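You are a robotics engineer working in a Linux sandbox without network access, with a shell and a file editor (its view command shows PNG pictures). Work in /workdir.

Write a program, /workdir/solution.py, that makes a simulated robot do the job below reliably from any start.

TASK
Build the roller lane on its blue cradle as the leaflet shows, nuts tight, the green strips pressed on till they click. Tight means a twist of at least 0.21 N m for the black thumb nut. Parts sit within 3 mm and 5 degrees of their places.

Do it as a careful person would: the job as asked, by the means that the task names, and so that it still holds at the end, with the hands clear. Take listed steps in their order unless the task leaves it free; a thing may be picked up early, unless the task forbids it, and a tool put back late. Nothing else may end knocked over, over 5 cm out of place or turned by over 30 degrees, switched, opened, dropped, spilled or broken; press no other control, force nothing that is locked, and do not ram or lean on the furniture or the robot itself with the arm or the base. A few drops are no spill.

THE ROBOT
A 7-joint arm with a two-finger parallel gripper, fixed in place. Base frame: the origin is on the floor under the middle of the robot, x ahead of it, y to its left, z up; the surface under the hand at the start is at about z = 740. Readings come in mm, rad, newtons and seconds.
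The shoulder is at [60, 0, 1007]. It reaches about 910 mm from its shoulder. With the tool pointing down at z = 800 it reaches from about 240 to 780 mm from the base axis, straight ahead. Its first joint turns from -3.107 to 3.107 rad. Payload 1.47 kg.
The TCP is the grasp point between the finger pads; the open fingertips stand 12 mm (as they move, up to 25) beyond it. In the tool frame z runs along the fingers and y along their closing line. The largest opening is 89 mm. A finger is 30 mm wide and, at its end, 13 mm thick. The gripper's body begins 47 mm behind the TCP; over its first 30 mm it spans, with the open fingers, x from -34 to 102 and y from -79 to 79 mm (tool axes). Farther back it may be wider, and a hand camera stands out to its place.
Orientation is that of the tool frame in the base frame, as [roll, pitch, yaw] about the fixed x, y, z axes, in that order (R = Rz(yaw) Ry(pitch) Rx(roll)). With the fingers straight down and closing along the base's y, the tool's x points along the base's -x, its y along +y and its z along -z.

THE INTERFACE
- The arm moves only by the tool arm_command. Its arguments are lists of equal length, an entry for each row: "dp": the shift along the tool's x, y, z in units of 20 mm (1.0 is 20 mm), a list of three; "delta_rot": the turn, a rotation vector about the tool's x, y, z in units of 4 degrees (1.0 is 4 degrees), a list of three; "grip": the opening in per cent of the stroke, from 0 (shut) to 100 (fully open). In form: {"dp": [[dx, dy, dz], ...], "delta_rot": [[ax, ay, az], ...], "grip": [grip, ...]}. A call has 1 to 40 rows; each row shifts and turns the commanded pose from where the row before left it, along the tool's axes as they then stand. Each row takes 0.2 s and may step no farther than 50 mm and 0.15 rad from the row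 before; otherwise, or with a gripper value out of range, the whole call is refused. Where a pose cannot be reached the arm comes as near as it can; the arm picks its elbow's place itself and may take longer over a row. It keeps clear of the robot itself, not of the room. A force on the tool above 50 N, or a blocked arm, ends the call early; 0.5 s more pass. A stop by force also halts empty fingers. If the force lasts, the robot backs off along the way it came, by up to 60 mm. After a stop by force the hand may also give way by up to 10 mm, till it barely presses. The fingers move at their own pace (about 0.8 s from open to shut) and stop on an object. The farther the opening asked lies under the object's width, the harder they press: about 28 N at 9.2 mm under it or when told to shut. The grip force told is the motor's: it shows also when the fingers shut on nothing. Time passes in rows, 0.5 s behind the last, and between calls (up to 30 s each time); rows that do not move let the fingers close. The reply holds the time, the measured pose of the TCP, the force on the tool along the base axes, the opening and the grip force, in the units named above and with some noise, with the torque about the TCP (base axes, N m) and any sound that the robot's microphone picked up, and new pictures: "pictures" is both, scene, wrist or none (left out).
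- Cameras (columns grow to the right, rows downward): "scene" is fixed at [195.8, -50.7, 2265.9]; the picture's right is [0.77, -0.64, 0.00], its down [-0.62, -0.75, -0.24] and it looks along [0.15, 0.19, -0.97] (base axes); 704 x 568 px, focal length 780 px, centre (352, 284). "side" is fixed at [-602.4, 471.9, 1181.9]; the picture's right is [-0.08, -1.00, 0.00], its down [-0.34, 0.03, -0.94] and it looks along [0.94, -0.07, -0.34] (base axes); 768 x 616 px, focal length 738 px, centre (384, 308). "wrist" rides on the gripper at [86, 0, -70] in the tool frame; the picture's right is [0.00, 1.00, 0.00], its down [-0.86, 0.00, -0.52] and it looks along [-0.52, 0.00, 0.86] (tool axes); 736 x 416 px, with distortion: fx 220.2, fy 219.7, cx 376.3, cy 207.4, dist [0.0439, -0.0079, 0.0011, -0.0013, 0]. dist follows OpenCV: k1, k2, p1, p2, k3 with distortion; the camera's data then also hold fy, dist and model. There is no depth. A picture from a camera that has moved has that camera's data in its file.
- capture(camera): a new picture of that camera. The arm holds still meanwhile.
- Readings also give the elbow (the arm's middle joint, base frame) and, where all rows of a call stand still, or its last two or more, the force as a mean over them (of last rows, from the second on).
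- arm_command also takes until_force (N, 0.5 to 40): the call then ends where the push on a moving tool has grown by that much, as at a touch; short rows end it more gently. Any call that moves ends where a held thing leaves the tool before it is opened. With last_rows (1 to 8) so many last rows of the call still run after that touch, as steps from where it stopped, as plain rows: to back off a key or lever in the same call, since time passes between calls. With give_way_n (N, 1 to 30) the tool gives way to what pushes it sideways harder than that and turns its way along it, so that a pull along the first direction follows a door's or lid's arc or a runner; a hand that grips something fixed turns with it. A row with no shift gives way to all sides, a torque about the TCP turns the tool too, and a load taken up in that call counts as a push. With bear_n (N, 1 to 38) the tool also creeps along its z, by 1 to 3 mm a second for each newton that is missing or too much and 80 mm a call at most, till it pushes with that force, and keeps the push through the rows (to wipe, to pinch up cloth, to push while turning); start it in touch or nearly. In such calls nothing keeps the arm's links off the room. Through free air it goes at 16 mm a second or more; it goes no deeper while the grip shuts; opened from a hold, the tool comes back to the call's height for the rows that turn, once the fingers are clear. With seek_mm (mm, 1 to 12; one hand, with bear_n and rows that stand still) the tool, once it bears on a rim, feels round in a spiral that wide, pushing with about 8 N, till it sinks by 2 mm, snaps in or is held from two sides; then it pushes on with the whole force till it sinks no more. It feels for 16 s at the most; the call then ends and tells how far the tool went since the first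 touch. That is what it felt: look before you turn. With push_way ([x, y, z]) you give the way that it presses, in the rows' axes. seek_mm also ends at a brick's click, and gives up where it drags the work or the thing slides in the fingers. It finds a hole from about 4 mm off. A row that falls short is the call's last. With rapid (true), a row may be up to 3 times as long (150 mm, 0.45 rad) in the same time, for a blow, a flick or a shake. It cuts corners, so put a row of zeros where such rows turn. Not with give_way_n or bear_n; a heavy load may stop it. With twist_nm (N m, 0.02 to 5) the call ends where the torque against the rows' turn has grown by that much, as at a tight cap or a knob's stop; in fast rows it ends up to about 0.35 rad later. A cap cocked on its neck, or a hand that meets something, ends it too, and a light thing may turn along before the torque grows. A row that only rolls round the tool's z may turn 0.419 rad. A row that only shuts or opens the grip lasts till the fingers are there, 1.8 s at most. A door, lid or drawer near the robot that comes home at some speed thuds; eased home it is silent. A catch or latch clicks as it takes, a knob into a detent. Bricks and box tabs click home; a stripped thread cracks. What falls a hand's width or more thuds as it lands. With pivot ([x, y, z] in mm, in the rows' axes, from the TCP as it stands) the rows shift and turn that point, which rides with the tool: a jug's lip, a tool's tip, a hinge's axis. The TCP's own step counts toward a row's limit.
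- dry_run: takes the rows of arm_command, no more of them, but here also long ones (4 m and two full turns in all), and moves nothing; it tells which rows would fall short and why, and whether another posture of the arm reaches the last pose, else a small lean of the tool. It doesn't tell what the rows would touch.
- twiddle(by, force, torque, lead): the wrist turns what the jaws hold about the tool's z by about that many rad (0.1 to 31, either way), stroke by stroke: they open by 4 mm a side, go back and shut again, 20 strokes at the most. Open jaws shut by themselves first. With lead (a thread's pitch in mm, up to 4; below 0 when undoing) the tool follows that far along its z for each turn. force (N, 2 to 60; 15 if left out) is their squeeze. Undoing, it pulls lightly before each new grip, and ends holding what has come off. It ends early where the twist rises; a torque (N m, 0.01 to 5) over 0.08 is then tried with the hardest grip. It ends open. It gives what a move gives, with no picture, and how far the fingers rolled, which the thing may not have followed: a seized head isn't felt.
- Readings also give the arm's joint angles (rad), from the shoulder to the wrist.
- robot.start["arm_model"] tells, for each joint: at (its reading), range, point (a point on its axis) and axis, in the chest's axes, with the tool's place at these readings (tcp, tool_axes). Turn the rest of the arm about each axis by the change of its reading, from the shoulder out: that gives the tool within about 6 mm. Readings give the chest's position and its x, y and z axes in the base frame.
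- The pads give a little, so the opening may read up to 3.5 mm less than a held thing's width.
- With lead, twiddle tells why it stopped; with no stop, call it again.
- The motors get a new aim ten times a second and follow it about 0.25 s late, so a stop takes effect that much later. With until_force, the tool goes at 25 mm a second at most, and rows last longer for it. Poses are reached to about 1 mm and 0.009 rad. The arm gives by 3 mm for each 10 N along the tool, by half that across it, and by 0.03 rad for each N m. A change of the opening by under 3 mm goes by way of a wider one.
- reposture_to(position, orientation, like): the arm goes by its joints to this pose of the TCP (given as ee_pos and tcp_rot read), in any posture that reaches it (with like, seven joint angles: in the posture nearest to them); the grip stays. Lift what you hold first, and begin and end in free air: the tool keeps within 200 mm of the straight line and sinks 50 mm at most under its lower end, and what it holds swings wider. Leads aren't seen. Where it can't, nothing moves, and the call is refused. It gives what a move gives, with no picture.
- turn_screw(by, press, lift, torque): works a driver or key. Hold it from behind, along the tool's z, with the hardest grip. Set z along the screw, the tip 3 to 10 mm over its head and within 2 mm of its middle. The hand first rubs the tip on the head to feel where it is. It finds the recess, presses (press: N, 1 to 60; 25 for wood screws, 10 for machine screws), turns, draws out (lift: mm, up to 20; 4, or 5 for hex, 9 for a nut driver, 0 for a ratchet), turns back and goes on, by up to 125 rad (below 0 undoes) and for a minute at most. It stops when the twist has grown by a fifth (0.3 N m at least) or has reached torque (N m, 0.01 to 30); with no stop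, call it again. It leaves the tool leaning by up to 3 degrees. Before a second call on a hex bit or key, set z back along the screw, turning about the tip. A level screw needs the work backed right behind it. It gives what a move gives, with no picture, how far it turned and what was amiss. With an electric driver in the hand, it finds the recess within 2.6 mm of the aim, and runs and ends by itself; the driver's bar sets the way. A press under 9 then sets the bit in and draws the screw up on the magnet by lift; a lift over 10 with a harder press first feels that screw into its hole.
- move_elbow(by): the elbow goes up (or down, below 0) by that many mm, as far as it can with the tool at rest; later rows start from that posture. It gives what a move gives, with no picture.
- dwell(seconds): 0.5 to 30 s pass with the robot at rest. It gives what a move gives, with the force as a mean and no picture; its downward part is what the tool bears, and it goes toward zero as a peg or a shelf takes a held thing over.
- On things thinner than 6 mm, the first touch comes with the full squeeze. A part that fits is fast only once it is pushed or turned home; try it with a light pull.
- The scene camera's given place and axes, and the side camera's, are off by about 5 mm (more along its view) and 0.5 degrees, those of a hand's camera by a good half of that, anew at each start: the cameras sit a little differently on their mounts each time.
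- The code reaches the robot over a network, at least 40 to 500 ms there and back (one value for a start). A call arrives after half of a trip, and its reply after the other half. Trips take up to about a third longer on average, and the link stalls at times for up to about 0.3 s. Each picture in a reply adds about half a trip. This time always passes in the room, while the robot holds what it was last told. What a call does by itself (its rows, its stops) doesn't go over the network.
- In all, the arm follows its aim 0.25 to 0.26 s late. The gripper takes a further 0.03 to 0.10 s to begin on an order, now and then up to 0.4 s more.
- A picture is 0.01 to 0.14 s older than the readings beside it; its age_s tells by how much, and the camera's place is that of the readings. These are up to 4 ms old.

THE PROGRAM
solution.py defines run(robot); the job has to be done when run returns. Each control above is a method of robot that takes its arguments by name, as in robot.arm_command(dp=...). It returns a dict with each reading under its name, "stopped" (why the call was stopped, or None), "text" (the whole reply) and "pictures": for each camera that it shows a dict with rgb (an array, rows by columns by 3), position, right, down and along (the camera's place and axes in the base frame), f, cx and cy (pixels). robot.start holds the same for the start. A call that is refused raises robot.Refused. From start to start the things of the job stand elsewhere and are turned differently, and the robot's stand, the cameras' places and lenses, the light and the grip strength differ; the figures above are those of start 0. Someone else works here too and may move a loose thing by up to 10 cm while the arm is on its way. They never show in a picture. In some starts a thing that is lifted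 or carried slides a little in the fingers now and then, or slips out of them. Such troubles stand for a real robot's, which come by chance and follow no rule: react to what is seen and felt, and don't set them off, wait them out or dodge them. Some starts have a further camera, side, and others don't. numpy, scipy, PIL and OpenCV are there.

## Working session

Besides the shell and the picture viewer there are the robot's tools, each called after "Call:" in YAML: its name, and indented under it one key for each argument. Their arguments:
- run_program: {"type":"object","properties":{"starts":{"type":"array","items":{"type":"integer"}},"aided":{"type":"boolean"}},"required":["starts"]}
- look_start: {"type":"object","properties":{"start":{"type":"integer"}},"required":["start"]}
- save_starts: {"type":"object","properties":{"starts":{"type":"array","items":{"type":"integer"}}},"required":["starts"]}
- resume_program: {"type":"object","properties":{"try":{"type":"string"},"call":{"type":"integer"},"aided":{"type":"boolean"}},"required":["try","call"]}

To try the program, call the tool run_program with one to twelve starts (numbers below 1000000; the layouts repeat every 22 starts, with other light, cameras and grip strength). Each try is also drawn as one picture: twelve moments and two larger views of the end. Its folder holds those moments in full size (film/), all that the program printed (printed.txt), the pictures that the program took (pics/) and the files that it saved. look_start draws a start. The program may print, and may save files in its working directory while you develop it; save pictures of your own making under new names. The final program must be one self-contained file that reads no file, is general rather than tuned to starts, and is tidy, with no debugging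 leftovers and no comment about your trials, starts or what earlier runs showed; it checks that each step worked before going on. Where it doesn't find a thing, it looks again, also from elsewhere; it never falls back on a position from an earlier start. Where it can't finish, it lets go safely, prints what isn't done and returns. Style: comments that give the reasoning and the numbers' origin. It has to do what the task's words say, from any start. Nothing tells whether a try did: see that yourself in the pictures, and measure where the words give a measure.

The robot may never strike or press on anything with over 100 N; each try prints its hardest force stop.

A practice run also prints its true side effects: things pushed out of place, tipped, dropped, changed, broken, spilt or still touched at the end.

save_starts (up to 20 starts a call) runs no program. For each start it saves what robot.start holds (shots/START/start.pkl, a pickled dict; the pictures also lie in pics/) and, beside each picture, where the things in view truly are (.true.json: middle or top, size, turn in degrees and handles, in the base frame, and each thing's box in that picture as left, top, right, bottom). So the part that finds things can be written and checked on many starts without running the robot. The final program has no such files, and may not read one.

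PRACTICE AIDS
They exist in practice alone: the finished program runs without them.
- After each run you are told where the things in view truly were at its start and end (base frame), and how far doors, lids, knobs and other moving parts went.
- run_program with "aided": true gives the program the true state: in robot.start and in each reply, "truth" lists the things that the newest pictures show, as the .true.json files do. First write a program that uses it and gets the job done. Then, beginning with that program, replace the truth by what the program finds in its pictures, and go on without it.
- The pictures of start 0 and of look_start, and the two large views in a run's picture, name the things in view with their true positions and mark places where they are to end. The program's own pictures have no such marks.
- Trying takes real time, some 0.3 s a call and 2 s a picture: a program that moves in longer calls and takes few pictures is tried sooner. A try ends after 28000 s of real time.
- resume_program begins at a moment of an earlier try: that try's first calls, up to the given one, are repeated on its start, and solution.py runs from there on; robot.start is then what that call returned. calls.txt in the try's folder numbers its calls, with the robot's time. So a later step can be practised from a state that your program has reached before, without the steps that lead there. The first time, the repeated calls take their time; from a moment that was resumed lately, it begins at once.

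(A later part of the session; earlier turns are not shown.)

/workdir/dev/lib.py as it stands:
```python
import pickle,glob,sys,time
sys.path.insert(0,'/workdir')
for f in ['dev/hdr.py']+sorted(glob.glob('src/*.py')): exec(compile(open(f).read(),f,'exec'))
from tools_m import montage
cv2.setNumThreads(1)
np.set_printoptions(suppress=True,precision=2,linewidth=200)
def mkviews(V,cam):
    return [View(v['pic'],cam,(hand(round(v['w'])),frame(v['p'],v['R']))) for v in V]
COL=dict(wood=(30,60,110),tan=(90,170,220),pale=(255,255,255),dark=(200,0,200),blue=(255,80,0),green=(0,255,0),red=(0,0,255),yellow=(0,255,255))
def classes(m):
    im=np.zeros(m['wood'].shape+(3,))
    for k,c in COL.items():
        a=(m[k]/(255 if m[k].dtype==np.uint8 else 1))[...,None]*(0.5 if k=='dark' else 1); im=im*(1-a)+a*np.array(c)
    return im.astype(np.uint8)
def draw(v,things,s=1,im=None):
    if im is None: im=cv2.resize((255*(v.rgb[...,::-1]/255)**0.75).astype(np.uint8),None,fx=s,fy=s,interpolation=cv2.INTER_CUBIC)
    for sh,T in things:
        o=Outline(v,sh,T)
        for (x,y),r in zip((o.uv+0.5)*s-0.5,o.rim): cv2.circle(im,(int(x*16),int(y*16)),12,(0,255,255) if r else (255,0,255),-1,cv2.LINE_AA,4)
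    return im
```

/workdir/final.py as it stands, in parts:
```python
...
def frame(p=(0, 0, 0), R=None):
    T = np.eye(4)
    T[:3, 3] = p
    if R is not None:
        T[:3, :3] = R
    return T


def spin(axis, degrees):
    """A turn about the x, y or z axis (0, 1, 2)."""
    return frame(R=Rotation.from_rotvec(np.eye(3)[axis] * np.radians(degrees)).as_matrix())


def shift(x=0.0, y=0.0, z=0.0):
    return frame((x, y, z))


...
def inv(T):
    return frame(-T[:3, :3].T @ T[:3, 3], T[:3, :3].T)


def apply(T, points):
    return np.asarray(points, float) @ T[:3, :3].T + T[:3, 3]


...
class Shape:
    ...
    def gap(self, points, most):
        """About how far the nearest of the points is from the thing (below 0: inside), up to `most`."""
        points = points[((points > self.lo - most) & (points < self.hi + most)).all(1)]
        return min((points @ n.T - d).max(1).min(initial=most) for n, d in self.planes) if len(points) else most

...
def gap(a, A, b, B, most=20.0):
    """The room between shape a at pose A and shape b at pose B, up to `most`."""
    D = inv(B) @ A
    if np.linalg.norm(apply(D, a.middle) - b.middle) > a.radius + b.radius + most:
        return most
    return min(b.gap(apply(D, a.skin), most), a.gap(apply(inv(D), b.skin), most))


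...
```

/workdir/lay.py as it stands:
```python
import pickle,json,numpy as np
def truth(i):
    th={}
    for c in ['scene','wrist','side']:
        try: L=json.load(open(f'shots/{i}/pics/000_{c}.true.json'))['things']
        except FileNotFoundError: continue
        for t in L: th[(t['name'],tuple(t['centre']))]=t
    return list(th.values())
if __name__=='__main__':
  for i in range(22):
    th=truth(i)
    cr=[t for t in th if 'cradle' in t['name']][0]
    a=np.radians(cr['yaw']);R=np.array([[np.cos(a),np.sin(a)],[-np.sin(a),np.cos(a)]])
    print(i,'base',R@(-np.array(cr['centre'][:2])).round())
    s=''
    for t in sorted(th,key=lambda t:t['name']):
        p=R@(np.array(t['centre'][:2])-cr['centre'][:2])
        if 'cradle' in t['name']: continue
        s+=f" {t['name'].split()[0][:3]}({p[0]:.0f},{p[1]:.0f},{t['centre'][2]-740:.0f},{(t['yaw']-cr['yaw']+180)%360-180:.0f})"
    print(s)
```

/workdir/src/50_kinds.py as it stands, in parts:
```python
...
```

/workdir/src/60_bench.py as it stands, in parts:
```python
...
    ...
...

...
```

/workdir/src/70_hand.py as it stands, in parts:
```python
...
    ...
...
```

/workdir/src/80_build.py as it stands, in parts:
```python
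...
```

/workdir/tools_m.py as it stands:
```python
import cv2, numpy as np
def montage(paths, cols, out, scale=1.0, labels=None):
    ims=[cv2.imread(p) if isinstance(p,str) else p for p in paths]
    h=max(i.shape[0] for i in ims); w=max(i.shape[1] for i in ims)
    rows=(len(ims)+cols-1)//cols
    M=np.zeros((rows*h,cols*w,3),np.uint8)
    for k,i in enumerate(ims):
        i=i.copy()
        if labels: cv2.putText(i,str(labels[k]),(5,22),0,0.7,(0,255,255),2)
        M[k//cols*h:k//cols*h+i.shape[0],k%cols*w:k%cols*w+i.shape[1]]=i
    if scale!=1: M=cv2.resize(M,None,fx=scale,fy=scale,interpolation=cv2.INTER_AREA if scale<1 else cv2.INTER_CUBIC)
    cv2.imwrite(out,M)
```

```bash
    return Kind(name, shape, count, rests=[(shift(z=11), 16), (shift(z=37), 37), (shift(z=56), 56)], width=22,
                grips=grips(22, 0, (-7.7, -5.5), (0, 14, 28), (0, 10, 20, 30, 45)),
                twists=twists((0, 0, 0), (0, 8, 16), (0, 13, 26), (6, 3)),
                entry=18, home=6, probes=[(x, 0) for x in (0, 1, -1, 2, -2, 3.2, -3.2)])


LYING_NUT = shift(-22, 0, 9.4) @ spin(1, 79.6)                    # on the rims of its head and its stem
RAILS = Kind("rail", RAIL, 2, rests=[(np.eye(4), 2)], twin=shift(y=-16) @ spin(2, 180), width=3,
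             grips=grips(3, -29.5, (8,), (0, 40), (0, 10, 20)), twists=twists((0, -29.5, 20), (0, 4, 8), (0,), (9, 4)),
             turns=(0,), entry=19, home=8, probes=around(0.9, 1.8))
# A nut slides down its stud to 7.4 mm over the rail, where the thread takes it.
NUTS = Kind("thumb nut", NUT, 4, rests=[(np.eye(4), 37), (LYING_NUT, 15), (shift(z=44) @ spin(1, 180), 7)],
            span=360, width=30, grips=grips(30, 0, (32.5,), (0,), (0, 10, 20, 30, 40), 0, range(0, 360, 30)),
            twists=twists((0, 0, 37), (0,), (0,), (8, 3)), turns=range(0, 360, 30), entry=17, home=12,
            probes=around(1.0, 2.0))
WHITES, REDS = rollers("white roller", WHITE_ROLLER, 6), rollers("red roller", RED_ROLLER, 2)
# A strip clicks only within about 3 mm of its place along the rail.
STRIPS = Kind("guide strip", STRIP, 2, rests=[(np.eye(4), 18)], width=10,
              grips=grips(10, 0, (9,), (0, 30, 60), (0, 10, 20)), twists=twists((0, 0, 15), (0, 6), (0,), (8, 4)),
              entry=9, probes=[(x, 0) for x in (0, 0, 3, -3, 6, -6, 9, -9)])
STOPS = Kind("end stop", STOP, 1, rests=[(shift(z=9), 60)], least=0.15, width=14,
             grips=grips(14, 0, (48,), (0, 20), (0, 15, 30), 0), twists=twists((0, 0, 56), (0,), (0,), (8, 4)),
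             entry=21, home=8, probes=around(1.0, 2.0))
CRADLES, HOLDERS = Kind("cradle", CRADLE), Kind("holder", HOLDER)
TRAYS = Kind("tray", TRAY, rests=[(np.eye(4), 9)], least=0.08)
LEAFLETS = Kind("leaflet", LEAFLET, rests=[(LEAFLET_LEAN, 0)], span=360, least=0.18,
                twin=inv(LEAFLET_LEAN) @ shift(y=26) @ spin(2, 180) @ LEAFLET_LEAN)
# Big pale things come first, so that their corners are not taken for rollers.
SOUGHT = [RAILS, LEAFLETS, STRIPS, STOPS, REDS, WHITES, NUTS, TRAYS]

# The leaflet's steps 2 to 7, with each part's seat in the cradle's frame.  The nuts go crosswise.
STEPS = ([(RAILS, spin(2, side) @ shift(0, 79, 16)) for side in (0, 180)]
         + [(NUTS, shift(x, y, 19)) for x, y in STUDS]
         + [(kind, shift(x, 0, 37) @ spin(2, 90)) for x, kind in zip(SLOTS, [WHITES] * 4 + [REDS, WHITES, WHITES, REDS])]
         + [(STRIPS, shift(0, y, 44)) for y in (49.5, -49.5)]
         + [(STOPS, shift(178.6, 0, 7.5) @ spin(2, 90))])
LANE = Shape(boxes=[(-162, 162, -98, 98, 0, 66), (162, 192, -44, 44, 0, 74)])       # the room that it takes up
EOF
cat > src/60_bench.py <<'EOF'


# ---------------------------------------------------------------- what lies where

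LEVEL = (20, 20, 0.3, 0.2, 0.2, 10)                 # doubt about a thing that lies flat on the bench
LOOSE = (20, 20, 10, 8, 8, 10)                      # and about one that may lie on something


@dataclasses.dataclass(eq=False)
class Thing:
    kind: Kind
    pose: np.ndarray
    seat: np.ndarray = None                         # set once it is built in

    @property
    def middle(self):
        return apply(self.pose, self.kind.shape.middle)


def at_rest(T, rest):
    """The pose `rest` at the place and heading of T."""
    L = T @ inv(rest)
    return shift(*L[:2, 3], BENCH) @ spin(2, heading(L[:3, 0])) @ rest


def bottom(shape, T):
    return apply(T, shape.hull)[:, 2].min()


class Bench:
    """The things that are known, and the questions that can be asked about them."""

    def __init__(self):
        self.things, self.site, self.bare = [], None, None

    def shapes(self, but=None):
        return [(t.kind.shape, t.pose) for t in self.things if t is not but]

    def loose(self, kind=None):
        return [t for t in self.things if t.kind.grips and t.seat is None and kind in (None, t.kind)]

    def missing(self, kind):
        return kind.count - sum(t.kind is kind for t in self.things)

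    def room(self, shape, T, but=None, most=6.0):
        """How near the shape at T comes to the bench or to a known thing, up to `most`."""
        return min([bottom(shape, T) - BENCH + 1.5, most] + [gap(shape, T, *other, most) for other in self.shapes(but)])

    def measure(self, kind, T, views, but=None, reach=10.0):
        """The pose of a thing that lies near T, and how well the views bear it out."""
        shape, others = kind.shape, self.shapes(but)
        views = sorted(views, key=lambda v: -v.sharpness(apply(T, shape.middle)))[:4]
        free = fit(shape, T, views, LOOSE, others=others, reach=reach)
        best = (match(shape, free, views, others)[0], free)
        # Lying flat is by far the likeliest, and a fit that takes it for granted is the more exact.
        for rest, _ in kind.rests:
            for start, span in ((free, 0), (T, reach)):
                level = at_rest(start, rest)
                if distance(level, start) < 2.5 and angle_between(level, start) < 3:
                    level = fit(shape, level, views, LEVEL, inv(rest), others, span)
                    agreement = match(shape, level, views, others)[0]
                    if agreement > best[0] - 0.08:
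                        return level, agreement
        return best[1], best[0]

    def discover(self, views, xs, ys, anywhere=False):
        """Seeks what is missing in that rectangle of the site; `anywhere` also in odd poses and on the lane."""
        plan = Plan(views, self.site, xs, ys)
        for kind in SOUGHT:
            if not self.missing(kind) or anywhere and not kind.grips:
                continue
            found, outline = [], LEAFLET_FOOT if kind is LEAFLETS else kind.shape
            taken = [(t.kind.shape, t.pose) for t in self.things if t.kind.shape.colour == outline.colour]
            for rest, height in kind.rests if anywhere else kind.rests[:1]:
                span = 1 if kind is NUTS and abs(rest[2, 2]) > 0.9 else kind.span      # upright, it is round
                for score, T in plan.candidates(outline, rest, height, span, self.missing(kind) + 2, taken, not anywhere):
                    for start in [T] if kind.twin is None else [T, T @ kind.twin]:
                        pose, agreement = self.measure(kind, start, views)
                        found.append((score * agreement, pose))
            for quality, pose in sorted(found, key=lambda f: -f[0]):
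                own = plan.footprint(kind.shape, pose)
                twice = any((own & plan.footprint(kind.shape, t.pose)).sum() > 0.35 * own.sum()
                            for t in self.things if t.kind.shape.colour == kind.shape.colour and t.kind.width == kind.width)
                if quality > kind.least and self.missing(kind) and not twice:
                    self.things.append(Thing(kind, pose))
                    if kind is STOPS and self.missing(HOLDERS):
                        self.things.append(Thing(HOLDERS, pose))

    def recheck(self, views, near):
        """Forgets the loose things about that point which are in plain view and yet not there."""
        gone = []
        for thing in self.loose():
            if np.linalg.norm(thing.middle - near) < 110 + thing.kind.shape.radius:
                agreement, share = match(thing.kind.shape, thing.pose, views, self.shapes(thing))
                if share > 0.6 and agreement < 0.4:
                    thing.pose, agreement = self.measure(thing.kind, thing.pose, views, thing)
                    gone += [thing] if agreement < 0.4 else []
        self.things = [t for t in self.things if t not in gone]
        return gone

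    def chart(self, views):
        """Notes how far each spot of the site is from the bench's edges.  Things on the bench count as bench."""
        plan = Plan(views, self.site, *SITE, cell=5.0)
        wood, tan = plan.layer(0, "wood", "tan")
        top = np.uint8(cv2.blur(wood - tan, (5, 5)) > 0.4)
        for shape, T in self.shapes():
            top |= cv2.dilate(plan.footprint(shape, T), np.ones((5, 5)))
        top = cv2.morphologyEx(top, cv2.MORPH_CLOSE, np.ones((7, 7)))
        self.bare = cv2.distanceTransform(np.pad(top, 1), cv2.DIST_L2, 3)[1:-1, 1:-1] * plan.cell
        self.plan = plan

    def free_spots(self, thing, rest, shoulder, count=10):
        """Poses in which the thing can be put by: well on the bench, clear of all else, near the robot."""
        plan, shape, spots = self.plan, thing.kind.shape, []
        taken = plan.footprint(LANE, self.site) | plan.footprint(LANE, self.site @ spin(2, 180))
        for other in self.shapes(thing):
            taken |= plan.footprint(*other)
        room = np.minimum(cv2.distanceTransform(1 - taken, cv2.DIST_L2, 3) * plan.cell, self.bare - 25)
        half = plan.cell * int(shape.radius / plan.cell + 8)
        stencil = Plan([], np.eye(4), (-half, half + 1), (-half, half + 1), plan.cell)
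        away = np.linalg.norm(plan.xy - apply(inv(self.site), shoulder)[:2], axis=2)
        for yaw in range(0, 180, 30):
            clear = cv2.erode(room, stencil.footprint(shape, spin(2, yaw) @ rest), borderValue=0)
            # Laid square to the bench's front edge, a roller cannot roll toward it.
            cost = np.where(clear > 14, np.maximum(away, 450) + 8 * np.maximum(35 - clear, 0) + abs(yaw - 90), np.inf)
            for i, j in np.argwhere((cost <= cv2.erode(cost, np.ones((9, 9)))) & (cost < 900)):
                spots.append((cost[i, j], self.site @ shift(*plan.xy[i, j]) @ spin(2, yaw)))
        return [T @ spin(2, side) @ rest for _, T in sorted(spots, key=lambda s: s[0])[:count] for side in (0, 180)]


SITE = (-660, 680), (-240, 520)                     # the part of the bench about the cradle that is in reach
EOF
python3 - <<'EOF'
s=open('/workdir/src/30_sight.py').read()
s=s.replace('''    @staticmethod
    def sample(''','''    def sharpness(self, point):
        """How well the view shows the place: the more for being near, nothing if it is out of the picture."""
        uv = self.project(point + 30 * np.vstack([np.eye(3), -np.eye(3)]))
        return self.sample(self.open, uv[None]).mean() / np.linalg.norm(point - self.pose[:3, 3])

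    @staticmethod
    def sample(''')
open('/workdir/src/30_sight.py','w').write(s)
EOF
cat > src/70_hand.py <<'EOF'


# ---------------------------------------------------------------- looking, carrying and gripping

@dataclasses.dataclass
class Grasp:
    tool: np.ndarray           # where the hand shuts
    grip: np.ndarray           # the tool's pose in the part's frame once it has shut
    opening: int
    goal: np.ndarray           # where the part is to go


class Worker:
    """The arm and the hand camera at the bench."""

    def __init__(self, robot):
        self.robot, self.arm, self.bench, self.camera = robot, Arm(robot), Bench(), Camera()
        self.kin = self.arm.kin
        self.held, self.grip = None, None

    # -- getting about

    def travel(self, goal):
        """Up, across and down, as low as passes everything: what slips from there does not fall far."""
        bench, start = self.bench, self.arm.aim
        bodies = [(hand(round(self.arm.width)), np.eye(4))]
        bodies += [(self.held.kind.shape, inv(self.grip))] if self.held else []
        margin = 14 if self.held else 6                # a held part may have slid down or tipped
        for over_cradle, height in itertools.product((False, True), range(0, 320, 15)):
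            A, B = (lifted(T, max(0, BENCH + height - min(bottom(s, T @ D) for s, D in bodies))) for T in (start, goal))
            # Over the cradle there is room to turn even a rail round.
            hub = [frame((*bench.site[:2, 3], T[2, 3]), T[:3, :3]) for T in (A, B)] if over_cradle else []
            stops = [A] + hub + [B]
            way = [T for P, Q in zip(stops, stops[1:]) for T in self.kin.between(P, Q, 15, 4, self.arm.roll)]
            if all(bench.room(s, T @ D, self.held, margin) >= margin for T in way[::-4] + way for s, D in bodies) \
                    and all(self.kin.solve(T) is not None for T in way[::-8]):
                for T in stops + [goal]:
                    if distance(T, self.arm.aim) > 0.2 or angle_between(T, self.arm.aim) > 0.1:
                        self.arm.move(T, 25 if self.held else 40)
                return
        raise Trouble("there is no clear way")

    def capture(self):
        picture = self.robot.capture(camera="wrist")["pictures"]["wrist"]
        return View(picture, self.camera, (hand(round(self.arm.width)), self.arm.pose))

    def look(self, point, facing, away, side=0.0, leans=(0, 15, 30, 45, -15, -30)):
        """A view, as a list, of the point from `away` mm; empty if the arm gets to no such place."""
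        for lean in leans:
            # The fingers fill the picture's lower part, so the point is put 12 degrees over its middle.
            T = hand_down(point, facing, lean) @ frame(away * np.array([0.33, 0, -0.94]) + (0, side, 0) - CAMERA_AT)
            if self.kin.reaches(T) and self.bench.room(hand(round(self.arm.width)), T, most=15) >= 15:
                self.travel(T)
                return [self.capture()]
        return []

    def toward_robot(self, point):
        return self.kin.bearing(point) + 180

    def look_about(self, point, away):
        """Two views of the point, side by side."""
        return [view for side in (-0.3, 0.3) for view in self.look(point, self.toward_robot(point), away, side * away)]

    # -- finding things

    def find_cradle(self):
        """Seeks the cradle in the start's pictures, else from a ring of places, and takes a look at it."""
        start, kin = self.robot.start, self.kin
        views = [View(picture, Camera(), (hand(round(start["width"])), pose_of(start)) if name == "wrist" else None)
                 for name, picture in start["pictures"].items()]
        # Nothing is known yet of what stands on the bench; the leaflet, 264 mm high, is the tallest thing.
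        self.arm.move(lifted(self.arm.aim, max(1, BENCH + 310 - self.arm.aim[2, 3])))
        self.arm.jaws(0)
        self.bench.site = shift(*self.arm.aim[:2, 3], BENCH)
        for bearing in (None, 0, 45, -45, 90):
            if bearing is not None:
                point = apply(shift(*kin.shoulder[:2], BENCH) @ spin(2, bearing), (450, 0, 0))
                views = self.look(point, bearing + 180, 380, leans=(15, 30))
            plan = Plan(views, shift(*kin.shoulder[:2], BENCH), (-400, 800), (-800, 800), 5.0)
            for _, guess in plan.candidates(CRADLE, np.eye(4), 10, 360, 1) if views else ():
                above = self.look(guess[:3, 3], self.toward_robot(guess[:3, 3]), 380, leans=(15, 30, 0))
                plan = Plan(above, guess, (-300, 300), (-300, 300))
                for _, T in plan.candidates(CRADLE, np.eye(4), 10, 360, 1) if above else ():
                    T = fit(CRADLE, T, above, LEVEL)
                    if match(CRADLE, T, above)[0] > 0.5:
                        return T
        raise Trouble("the cradle was not found")

    def overview(self):
        """Views of the whole bench from high up, which keeps the hand over the leaflet."""
        points = [apply(self.bench.site, (x, y, 0)) for x, y in
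                  ((-380, 0), (-380, 210), (0, 190), (380, 210), (380, 0), (0, 0))]
        views = []
        for point in points:
            with contextlib.suppress(Trouble):
                for nearer in (0, 80, 160):
                    aim = point + nearer * unit((self.kin.shoulder - point) * (1, 1, 0))
                    view = self.look(aim, self.toward_robot(aim), 375, leans=(18, 30))
                    views += view
                    if view:
                        break
        return views

    def survey(self):
        """Finds the cradle, sets the hand camera right by it, and finds all the other things."""
        bench, cradle = self.bench, self.find_cradle()
        bench.site = cradle if apply(inv(cradle), self.kin.shoulder)[1] < 0 else cradle @ spin(2, 180)
        self.arm.repose()
        views = self.overview()
        # Seen from all round, an error of the camera's mount shows apart from the cradle's own place.
        point = apply(cradle, (20, 0, 16))
        for turn, lean in ((-125, 0), (-65, 25), (0, -10), (65, 25), (125, 0)):
            views += self.look(point, self.toward_robot(point) + turn, 215, leans=(lean, 10))
        cradle = fit(CRADLE, fit(CRADLE, cradle, views, LEVEL), views, LEVEL, reach=5, calibrate=True)
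        self.cradle = Thing(CRADLES, cradle)
        bench.things.append(self.cradle)
        bench.discover(views, *SITE)
        bench.chart(views)

    def search(self, near=None):
        """Looks for what is missing: about the place where it was last known, then all over the bench."""
        bench = self.bench
        self.arm.jaws(0)
        for point in ([] if near is None else [near]) + [None]:
            views = self.overview() if point is None else self.look_about(np.r_[point[:2], BENCH], 290)
            area = SITE if point is None else [(c - 300, c + 300) for c in apply(inv(bench.site), point)[:2]]
            for anywhere in (False, True) if views else ():
                bench.discover(views, *area, anywhere)
                if not any(bench.missing(kind) for kind in SOUGHT if kind.grips):
                    return

    def locate(self, thing, views):
        """Measures a thing anew.  If it is no longer there, it is sought and the step starts afresh."""
        pose, agreement = self.bench.measure(thing.kind, thing.pose, views, thing)
        if min(agreement, match(thing.kind.shape, pose, views[-1:], self.bench.shapes(thing))[0] + 0.15) < 0.35:
            self.bench.things.remove(thing)
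            self.search(thing.middle)
            raise Trouble(f"the {thing.kind.name} was not where it had been")
        thing.pose = pose

    # -- picking up

    def plan(self, thing, goals):
        """The best grasp with which the thing can be taken from where it lies to one of the goals, or None."""
        kind, bench, kin = thing.kind, self.bench, self.kin

        def room(opening, T):
            return min(bench.room(hand(opening), lifted(T, dz), thing) for dz in (0, 12, 30))

        @functools.lru_cache(maxsize=None)
        def goal_for(i):
            grip = kind.grips[i][1]
            for goal in sorted(goals, key=lambda goal: abs(kin.roll(goal @ grip)) // 45):
                T = goal @ grip
                if T[2, 2] < -0.6 and kin.reaches(T) and room(round(kind.width + 6), T) > 0.5:
                    return goal
            return None

        options = []
        for (i, (cost, grip)), (extra, twist, play) in itertools.product(enumerate(kind.grips), kind.twists):
            tool = thing.pose @ twist @ grip
            if tool[2, 2] < -0.6:                      # at most 53 degrees from upright
                options.append((cost + extra + abs(kin.roll(tool)) / 100, i, tool, round(kind.width + 2 * play)))
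        best, least = None, np.inf
        for cost, i, tool, opening in sorted(options, key=lambda o: o[0]):
            if cost >= least:
                break
            if bottom(hand(opening), tool) < BENCH + 0.5 or not kin.reaches(tool) or not kin.reaches(lifted(tool, 75)):
                continue
            spare = min(room(opening, tool), bench.room(hand(round(kind.width)), tool, thing))
            cost += 2 * max(3.5 - spare, 0)
            if spare > 0.5 and cost < least and goal_for(i) is not None \
                    and gap(hand(opening), tool, kind.shape, thing.pose) > 0.5:
                best, least = Grasp(tool, kind.grips[i][1], opening, goal_for(i)), cost
        return best

    def hover(self, thing, grasp):
        """How far over the grasp the open fingers are clear of the thing's top."""
        return apply(thing.pose, thing.kind.shape.hull)[:, 2].max() + 10 - bottom(hand(grasp.opening), grasp.tool)

    def pick(self, thing, goals):
        """Takes the thing up so that it can go to one of the goals, and tells which; None if no grasp allows that."""
        arm, kind = self.arm, thing.kind
        grasp = self.plan(thing, goals)
        facing = self.toward_robot(thing.middle) if grasp is None else heading(grasp.tool[:3, 1]) - 90
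        arm.jaws(round(kind.width + 12))
        # A long part is seen from over its near end, so that this end is in the picture.
        point = thing.middle - apply(spin(2, facing), (70, 0, 0)) * (kind.shape.radius > 100)
        views = self.look(point, facing, 180 + 0.3 * kind.shape.radius, 70) or self.look_about(thing.middle, 290)
        arm.repose()
        self.locate(thing, views)
        if self.bench.recheck(views, thing.middle):
            self.search(thing.middle)
        for _ in range(3):
            grasp = self.plan(thing, goals)
            if grasp is None:
                return None
            arm.jaws(grasp.opening)
            self.travel(lifted(grasp.tool, self.hover(thing, grasp)))
            before = thing.pose
            self.locate(thing, views + [self.capture()])
            grasp.tool = thing.pose @ inv(before) @ grasp.tool
            if distance(before, thing.pose) < 2.5 and angle_between(before, thing.pose) < 3:
                break
        rise = self.hover(thing, grasp)
        arm.settle(lifted(grasp.tool, rise - 6))
        if arm.feel(6 - rise, 6, 2.5) and arm.pose[2, 3] > grasp.tool[2, 3] + 2.5:
            arm.move(lifted(arm.aim, rise), 10)
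            raise Trouble(f"the fingers met something on the way down to the {kind.name}")
        arm.jaws(0)
        # The pads centre the part and square it to them; along them it stays as it lay.
        slack = (inv(grasp.tool) @ arm.pose)[:3, 3]
        self.held, self.grip = thing, grasp.grip @ shift(slack[0], 0, slack[2])
        self.check_hold()
        arm.move(lifted(arm.aim, 45 if kind is STOPS else 20), 6)        # straight out of its holder or notch
        self.check_hold()
        return grasp.goal

    def holds(self):
        # The pads give, so the opening reads up to 3.5 mm less than the part's width.
        return max(self.held.kind.width - 4, 1.5) < self.arm.width < self.held.kind.width + 2.5

    def check_hold(self):
        if not self.holds():
            raise Trouble(f"the {self.held.kind.name} is not in the fingers")

    def carry(self, goal, height):
        """Brings the held part over its goal, and sees there how it sits in the fingers by now."""
        shape = self.held.kind.shape
        self.travel(lifted(goal, height) @ self.grip)
        self.check_hold()
        pads = self.arm.pose @ shift(z=17)
        slide = slide_in_fingers(shape, self.arm.pose @ inv(self.grip), pads, self.capture())
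        if np.linalg.norm(slide[:3, 3]) > 1.6 or angle_between(slide, np.eye(4)) > 1.5:        # less is noise
            self.grip = self.grip @ shift(z=17) @ inv(slide) @ shift(z=-17)

    def let_go(self, rise=30):
        """Opens just enough to free the part, and draws the fingers up."""
        thing = self.held
        thing.pose = self.arm.pose @ inv(self.grip)
        self.arm.jaws(round(thing.kind.width + 6))
        self.held = None
        self.arm.move(lifted(self.arm.aim, rise), 8)

    def put_down(self, goal):
        """Sets the held part on the bench."""
        thing = self.held
        self.carry(goal, 20)
        self.arm.move(lifted(goal, 6) @ self.grip, 8)
        self.arm.feel(-12, 3)
        self.let_go()
        thing.pose = goal

    def put_by(self, thing):
        """Moves a thing to a free spot near the robot."""
        for rest, _ in thing.kind.rests[:2 if thing.kind is NUTS else 1]:    # a nut on its head is laid down first
            goal = self.pick(thing, self.bench.free_spots(thing, at_rest(rest, rest) @ shift() if False else rest, self.kin.shoulder))
            if goal is not None:
                return self.put_down(goal)
        raise Trouble(f"there is no grasp for the {thing.kind.name}")
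EOF
sed -i 's/at_rest(rest, rest) @ shift() if False else rest/rest/' src/70_hand.py
cat > src/80_build.py <<'EOF'


# ---------------------------------------------------------------- building the lane

THREAD_PITCH = 1.25            # M8; a nut sinks by this much in a turn
TIGHT = 0.3                    # N m: the 0.21 that is asked, and room for the torque reading's noise


class Builder(Worker):
    """The leaflet's steps, each checked before the next."""

    def clear_lane(self):
        """Whatever lies where the lane will be could not be got at later, so it is put by first."""
        for thing in self.bench.loose():
            if thing in self.bench.things and gap(thing.kind.shape, thing.pose, LANE, self.cradle.pose) < 4:
                self.put_by(thing)

    def insert(self, seat):
        """Lowers the held part into its seat by feel; where it is caught, tries a little to the side."""
        arm, kind = self.arm, self.held.kind
        self.carry(seat, kind.entry + 14)
        for x, y in kind.probes:
            arm.settle(lifted(seat @ shift(x, y), kind.entry + 3) @ self.grip, 6)
            arm.feel(-kind.entry - 9, 10 if kind is STRIPS else 5)
            self.check_hold()
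            if kind is STRIPS:
                # One that has clicked also holds against a light pull; one that has not comes up with it.
                if "snap" in str(arm.reply.get("heard")) or arm.feel(6, 5):
                    return
            elif (arm.pose @ inv(self.grip))[2, 3] < seat[2, 3] + kind.home:
                return
            self.carry_again(seat)
        raise Trouble(f"the {kind.name} does not go into its seat")

    def carry_again(self, seat):
        self.arm.move(lifted(self.arm.aim, seat[2, 3] + self.held.kind.entry + 3 - (self.arm.aim @ inv(self.grip))[2, 3]), 6)

    def inspect(self, thing, seat, slack=0.0):
        """Looks whether the thing sits in its seat, or at most `slack` over it."""
        kind, point = thing.kind, apply(seat, thing.kind.shape.middle)
        for away in (170, 230):
            views = self.look_about(point, away + 0.3 * kind.shape.radius)
            pose, agreement = self.bench.measure(kind, lifted(seat, slack), views, thing)
            off = inv(seat) @ pose
            axis = 2 if kind is NUTS else 0            # a nut or a roller may stand at any turn about its own axis
            if agreement > 0.3 and np.linalg.norm(off[:2, 3]) < 2.5 and -2.5 < off[2, 3] < slack + 2.5 \
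                    and off[axis, axis] > np.cos(np.radians(4)):
                thing.pose = pose
                return
        if agreement > 0.4:
            thing.pose = pose
        else:
            self.bench.things.remove(thing)
            self.search(point)
        raise Trouble(f"the {kind.name} does not sit right")

    def tighten(self, nut, seat):
        """Runs the nut down in long strokes with a light grip, then twists it tight."""
        arm, kin = self.arm, self.kin
        top = np.r_[seat[:2, 3], nut.pose[2, 3] + 58.5]
        T = hand_down(top, self.toward_robot(top))
        arm.jaws(39)
        self.travel(lifted(T, 25))
        arm.settle(lifted(T, 15))
        if arm.feel(-15, 6, 2.5):
            raise Trouble("the fingers met something on the way down to the nut")
        for _ in range(9):                             # 7.4 mm of thread are 7.4 strokes of 290 degrees
            self.roll(-145 - arm.roll)
            # Asked 3.5 mm under the head's width, the pads slip on it before the thread can come to harm.
            arm.jaws(26.5)
            seated = self.roll(290, THREAD_PITCH * 290 / 360, twist_nm=0.1)
            arm.jaws(39)
            if seated:
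                break
        self.roll(-60 - arm.roll)
        for _ in range(3):
            arm.note(self.robot.twiddle(by=20, force=15, torque=TIGHT, lead=THREAD_PITCH))
            arm.aim, arm.opening = arm.pose, arm.width
            if "torque asked" in str(arm.reply["stopped"]):
                break
        tight = "torque asked" in str(arm.reply["stopped"])
        arm.move(lifted(arm.aim, 30), 8)
        if not tight:
            raise Trouble("the nut does not get tight")

    def roll(self, degrees, sink=0.0, **how):
        """Turns the tool about its own axis, in rows just under the 0.419 rad that are allowed."""
        n = int(abs(degrees) / 23) + 1
        return self.arm.rows([self.arm.aim @ shift(z=sink * k / n) @ spin(2, degrees * k / n) for k in range(1, n + 1)], **how)

    def install(self, kind, seat):
        """One try at bringing a part of that kind to the seat."""
        bench = self.bench
        if bench.missing(kind):
            self.search()
        if kind is RAILS:
            self.clear_lane()
        parts = sorted(bench.loose(kind), key=lambda t: np.linalg.norm(t.middle - seat[:3, 3]))
        if not parts:
            raise Trouble(f"no {kind.name} was found")
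        seats = [seat @ spin(2, turn) for turn in kind.turns]
        thing = next((t for t in parts if self.plan(t, seats)), None)
        if thing is None:
            thing = parts[0]
            self.put_by(thing)
        goal = self.pick(thing, seats)
        if goal is None:
            raise Trouble(f"there is no grasp for the {kind.name}")
        self.insert(goal)
        self.let_go()
        if kind is NUTS:
            thing.pose = lifted(goal, max(thing.pose[2, 3] - goal[2, 3], 7))
            self.tighten(thing, goal)
        self.inspect(thing, goal)
        thing.seat = goal

    def recover(self):
        """Empties the hand after a mishap, and finds what it has lost."""
        arm, thing = self.arm, self.held
        if thing is not None and self.holds():
            spots = self.bench.free_spots(thing, thing.kind.rests[0][0], self.kin.shoulder)
            self.put_down(next(T for T in spots if self.kin.reaches(T @ self.grip)))
        elif thing is not None:
            thing.pose = arm.pose @ inv(self.grip)
            self.let_go()
            self.bench.things.remove(thing)
            self.search(thing.middle)

    def build(self):
        self.survey()
        for number, (kind, place) in enumerate(STEPS):
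            for attempt in range(6):
                try:
                    self.recover()
                    self.install(kind, self.cradle.pose @ place)
                    break
                except Trouble as trouble:
                    print(f"Part {number + 1} ({kind.name}): {trouble}.")
            else:
                return number
        return len(STEPS)


def run(robot):
    builder = Builder(robot)
    done = builder.build()
    builder.arm.move(lifted(builder.arm.aim, 80))
    print("done", done)
EOF
cat > dev/hdr.py <<'EOF'
import contextlib
import dataclasses
import functools
import itertools

import cv2
import numpy as np
from scipy.ndimage import gaussian_filter1d
from scipy.spatial import cKDTree
from scipy.spatial.transform import Rotation

EOF
cat > dev/hook.py <<'EOF'


# ======== development hook (not part of the final program)
import pickle, time, traceback
np.set_printoptions(suppress=True, precision=1, linewidth=200)
SKIP=('t','ee_pos','tcp_rot','contact_force','torque','width','gripper_force','joint angles','elbow','chest position','chest axes',"joints allow a turn about the tool's z of",'mean force','truth')
class Spy:
    def __init__(s,robot): s.r=robot; s.start=robot.start; s.Refused=robot.Refused; s.log=open('moves.txt','w'); s.n=0; s.t=0; s.truth=[]; s.pics=0; s.last=robot.start; s.meta=[]
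    def __getattr__(s,name):
        f=getattr(s.r,name)
        def call(**kw):
            s.n+=1
            try: r=f(**kw)
            except s.Refused as e:
                print(f'{s.t:.0f} #{s.n} REFUSED {name} {e}'); raise
            s.t=r.get('t',s.t)
            if name=='capture':
                s.pics+=1; s.truth=r.get('truth',[])
                s.meta.append(dict(n=s.n,p=s.last['ee_pos'],R=pose_of(s.last)[:3,:3],w=s.last['width'],pic={k:v for k,v in r['pictures']['wrist'].items() if k!='rgb'},truth=s.truth))
                pickle.dump(s.meta,open('meta.pkl','wb'))
                print(f'{s.t:.1f} #{s.n} capture {s.pics}',file=s.log,flush=True); return r
            s.last=r
            extra=[l[:110] for l in r['text'].split('\n') if l.split(':')[0] not in SKIP]
            o={k:v for k,v in kw.items() if k not in('dp','delta_rot','grip','position','orientation','like')}
            line=f"{s.t:.1f} #{s.n} {name[:4]} n={len(kw.get('dp',[]))} {o or ''} p={r['ee_pos']} F={r['contact_force']} M={r['torque']} w={r['width']} q3={r['joint angles'][2]:.2f} q7={r['joint angles'][6]:.2f} {extra or ''}"
            print(line,file=s.log,flush=True)
            if (r['stopped'] and not o) or 'heard' in r or name=='twiddle': print('     ',line)
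            return r
        return call
OFF={'rail':shift(y=-8,z=17),'guide strip':shift(z=11),'end stop':spin(2,90)@shift(z=33),'thumb nut':shift(z=22)}
def vs_truth(kind,T):
    X=T@OFF.get(kind.name,np.eye(4)); c=[t for t in SPY.truth if kind.name.split()[-1] in t['name']]
    if not c: return ''
    t=min(c,key=lambda t:np.linalg.norm(t['centre']-X[:3,3])); e=X[:3,:3].T@(X[:3,3]-t['centre'])
    return f" err{e} yaw {(heading(X[:3,0])-t['yaw']+90)%180-90:.1f} tilt {t['tilt']} ft{t['foot_top_z']}" if np.linalg.norm(e)<40 else ' no truth'
def rel(T):
    D=inv(B.bench.site)@T; return f"{D[:3,3]} y{heading(D[:3,0]):.1f} p{np.degrees(np.arcsin(np.clip(D[2,0],-1,1))):.1f} r{np.degrees(np.arcsin(np.clip(D[2,1],-1,1))):.1f}"
def say(*a): print(f'{SPY.t:.0f} #{SPY.n} p{SPY.pics}',*a,flush=True)
def after(cls,name,f):
    old=getattr(cls,name)
    def new(self,*a,**k):
        t=time.process_time(); r=old(self,*a,**k); f(self,r,time.process_time()-t,*a,**k); return r
    setattr(cls,name,new)
def before(cls,name,f):
    old=getattr(cls,name)
    def new(self,*a,**k): f(self,*a,**k); return old(self,*a,**k)
    setattr(cls,name,new)
def _m(self,r,dt,kind,T,views,but=None,**k):
    if but is not None: say('  measure',kind.name,rel(r[0]),f'm{r[1]:.2f} moved {distance(T,r[0]):.1f}',vs_truth(kind,r[0]))
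after(Bench,'measure',_m)
def _d(self,r,dt,views,xs,ys,anywhere=False):
    say('discover',len(views),anywhere,f'{dt:.0f}s missing',{k.name:self.missing(k) for k in SOUGHT if self.missing(k)})
    for t in self.things:
        if not hasattr(t,'told'): t.told=1; print('      ',t.kind.name,rel(t.pose))
after(Bench,'discover',_d)
after(Bench,'recheck',lambda s,r,dt,*a: r and say('GONE',[(t.kind.name,rel(t.pose)) for t in r]))
after(Worker,'survey',lambda s,r,dt: (say('mount',s.camera.mount[:3],np.degrees(s.camera.mount[3:]).round(2).tolist(),s.camera.tint.round(2).tolist()),pickle.dump(dict(mount=s.camera.mount,votes=s.camera.votes,cradle=s.cradle.pose),open('cal.pkl','wb'))))
def _p(s,r,dt,thing,goals):
    if r is None: say('  plan',thing.kind.name,'None',f'{dt:.1f}s')
    else:
        D=inv(thing.pose)@r.tool
        if dt>2 or D[2,2]>-0.999 or abs(D[0,3])>1: say('  plan',thing.kind.name,D[:3,3],'dir',D[:3,2].round(2).tolist(),r.opening,f'roll {s.kin.roll(r.tool):.0f} {dt:.1f}s')
after(Worker,'plan',_p)
before(Worker,'pick',lambda s,t,g: say('PICK',t.kind.name,rel(t.pose)))
before(Worker,'put_down',lambda s,g: say('PUT DOWN',rel(g)))
before(Worker,'search',lambda s,near=None: say('SEARCH',near))
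_sl=slide_in_fingers
def slide_in_fingers(shape,T,pads,view):
    r=_sl(shape,T,pads,view); say('  slide',r[:3,3],f'{np.degrees(np.arcsin(r[0,2])):.0f} deg','planned',vs_truth(B.held.kind,T)); return r
def _f(s,r,dt,dz,force,step=1):
    if B.held is not None: say('  feel',r,rel(s.pose@inv(B.grip)),'F',s.reply['contact_force'],'M',s.reply['torque'])
    elif r: say('  feel empty stopped',rel(s.pose))
after(Arm,'feel',_f)
after(Builder,'roll',lambda s,r,dt,*a,**k: r and say('  roll stopped',rel(s.arm.pose),s.arm.reply['torque']))
_init=Builder.__init__
def _i(self,robot):
    global B; B=self; _init(self,robot)
Builder.__init__=_i
_run=run
def run(robot):
    global SPY; SPY=Spy(robot); t=time.time()
    try: _run(SPY)
    except Exception: traceback.print_exc(file=sys.stdout)
    say('END cpu',round(time.process_time()),'real',round(time.time()-t))
import sys
EOF
cat > mk.sh <<'EOF'
#!/bin/sh
cat dev/hdr.py src/*.py > final.py
if [ "$1" = final ]; then cp final.py solution.py; else cat final.py dev/hook.py $1 > solution.py; fi
python3 -m pyflakes final.py 2>/dev/null; python3 -c "import solution"
EOF
chmod +x mk.sh; time ./mk.sh; wc -l final.py
```

```text
1295 final.py
real	0m2.549s
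user	0m1.213s
sys	0m0.452s
```

```bash
cd /workdir; wc -l src/*; cat > dev/p1.py <<'EOF'
exec(open('dev/lib.py').read())
from lay import truth
OFF={'rail':(RAILS,shift(y=-8,z=17)),'strip':(STRIPS,shift(z=11)),'stop':(STOPS,spin(2,90)@shift(z=33)),'nut':(NUTS,shift(z=22)),'white':(WHITES,shift()),'red':(REDS,shift())}
class R: pass
for i in map(int,sys.argv[1:]):
    r=R(); r.start=pickle.load(open(f'shots/{i}/start.pkl','rb')); w=Builder(r); th=truth(i); b=w.bench
    cr=[t for t in th if 'cradle' in t['name']][0]; C=frame(cr['centre'])@spin(2,cr['yaw'])@shift(x=-37,z=-17); b.site=C
    b.things.append(Thing(CRADLES,C))
    for t in th:
        for k,(kind,off) in OFF.items():
            if k in t['name']: b.things.append(Thing(kind,frame(t['centre'])@spin(2,t['yaw'])@inv(off)))
    if i not in (6,7,14,15,16,19): b.things.append(Thing(TRAYS,C@shift(-295,65)))
    out=''; t0=time.time()
    for kind,place in STEPS:
        seat=C@place; parts=sorted(b.loose(kind),key=lambda t:np.linalg.norm(t.middle-seat[:3,3]))
        if not parts: b.things.append(Thing(kind,seat,seat)); continue
        if kind is RAILS:
            for t in b.loose():
                if gap(t.kind.shape,t.pose,LANE,C)<4: out+=f' clear {t.kind.name}:{w.plan(t,[C@shift(0,-200,11)@spin(2,90+s) for s in (0,180)]) is not None};'; t.pose=C@shift(-200,-200,11)
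        t=parts[0]; g=w.plan(t,[seat@spin(2,a) for a in kind.turns])
        if g is None:
            g=w.plan(t,[C@shift(0,200)@spin(2,s)@kind.rests[0][0] for s in (0,90,180,270)]); out+=f' STAGE {kind.name}'
        if g is None: out+=' NONE'
        else:
            D=inv(t.pose)@g.tool
            if D[2,2]>-0.999 or abs(D[0,3])>1: out+=f' {kind.name[:3]} x{apply(D,[0,0,25])[0]:.0f} p{np.degrees(np.arcsin(D[0,2])):.0f} r{np.degrees(np.arcsin(D[1,2])):.0f} o{g.opening};'
        t.pose=t.seat=seat
    print(i,f'{time.time()-t0:.0f}s',out,flush=True)
EOF
export OMP_NUM_THREADS=1 OPENBLAS_NUM_THREADS=1; (python3 dev/p1.py 0 1 2 3 4 5 6 7 8 9 10 > tmp/o1 2>&1 &  python3 dev/p1.py 11 12 13 14 15 16 17 18 19 20 21 > tmp/o2 2>&1; wait); cat tmp/o1 tmp/o2
```

```text
  159 src/10_geom.py
   40 src/20_parts.py
  297 src/30_sight.py
  163 src/40_arm.py
   86 src/50_kinds.py
  131 src/60_bench.py
  260 src/70_hand.py
  148 src/80_build.py
 1284 total
0 64s  clear white roller:True; whi x-14 p-2 r-8 o42;
1 5s  clear white roller:True; whi x14 p0 r-0 o34;
2 5s  clear white roller:True; rai x-0 p-0 r-8 o21; whi x0 p-30 r0 o34; red x-0 p30 r-0 o34;
3 4s  clear white roller:True; whi x28 p-0 r0 o34;
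4 9s  clear white roller:True; whi x-28 p-0 r0 o28; red x0 p-30 r0 o34; whi x0 p-20 r-0 o34; whi x14 p0 r0 o34; red x-0 p39 r-18 o50;
5 76s  thu x-0 p-5 r-9 o46; whi x-14 p-0 r0 o34; red x27 p-8 r10 o42; whi x14 p-0 r0 o34; red x14 p0 r-0 o28;
6 13s  rai x0 p-0 r-4 o21; whi x-0 p18 r12 o42;
7 3s  whi x-14 p10 r-0 o34; gui x-30 p-0 r0 o26;
8 4s  clear white roller:True; whi x-14 p20 r0 o34;
9 17s  thu x0 p10 r-0 o46; whi x-28 p-0 r0 o28; whi x-0 p20 r-8 o34; whi x-0 p20 r-0 o34; whi x0 p-20 r-0 o34;
10 153s  clear white roller:True; clear red roller:True; STAGE white roller NONE whi x-14 p0 r-0 o34;
11 254s  clear white roller:True; STAGE white roller whi x28 p-45 r-11 o28; whi x-14 p-0 r0 o28; gui x0 p10 r-0 o26;
12 39s  clear white roller:True; whi x-0 p8 r10 o42; whi x14 p0 r-0 o34; whi x27 p-8 r10 o42; end x20 p0 r0 o30;
13 6s  clear white roller:True; whi x-14 p0 r0 o34;
14 5s  clear white roller:True; whi x0 p0 r8 o34; red x0 p-10 r0 o34;
15 4s  clear white roller:True; whi x-0 p10 r-0 o34; whi x0 p-20 r0 o34; whi x14 p0 r-0 o34;
16 3s  clear red roller:True; red x-14 p0 r-0 o34;
17 6s  thu x-0 p-9 r5 o46; whi x-14 p-0 r0 o28;
18 60s  whi x-27 p8 r-10 o42;
19 8s  clear white roller:True; whi x-0 p10 r-0 o34; whi x0 p-18 r12 o42; gui x-0 p-10 r0 o26; end x20 p0 r-0 o30;
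20 3s  clear white roller:True; whi x14 p-0 r0 o34; whi x14 p-0 r0 o34;
21 87s  clear white roller:True; clear red roller:True; STAGE white roller NONE whi x-14 p0 r0 o34;
```

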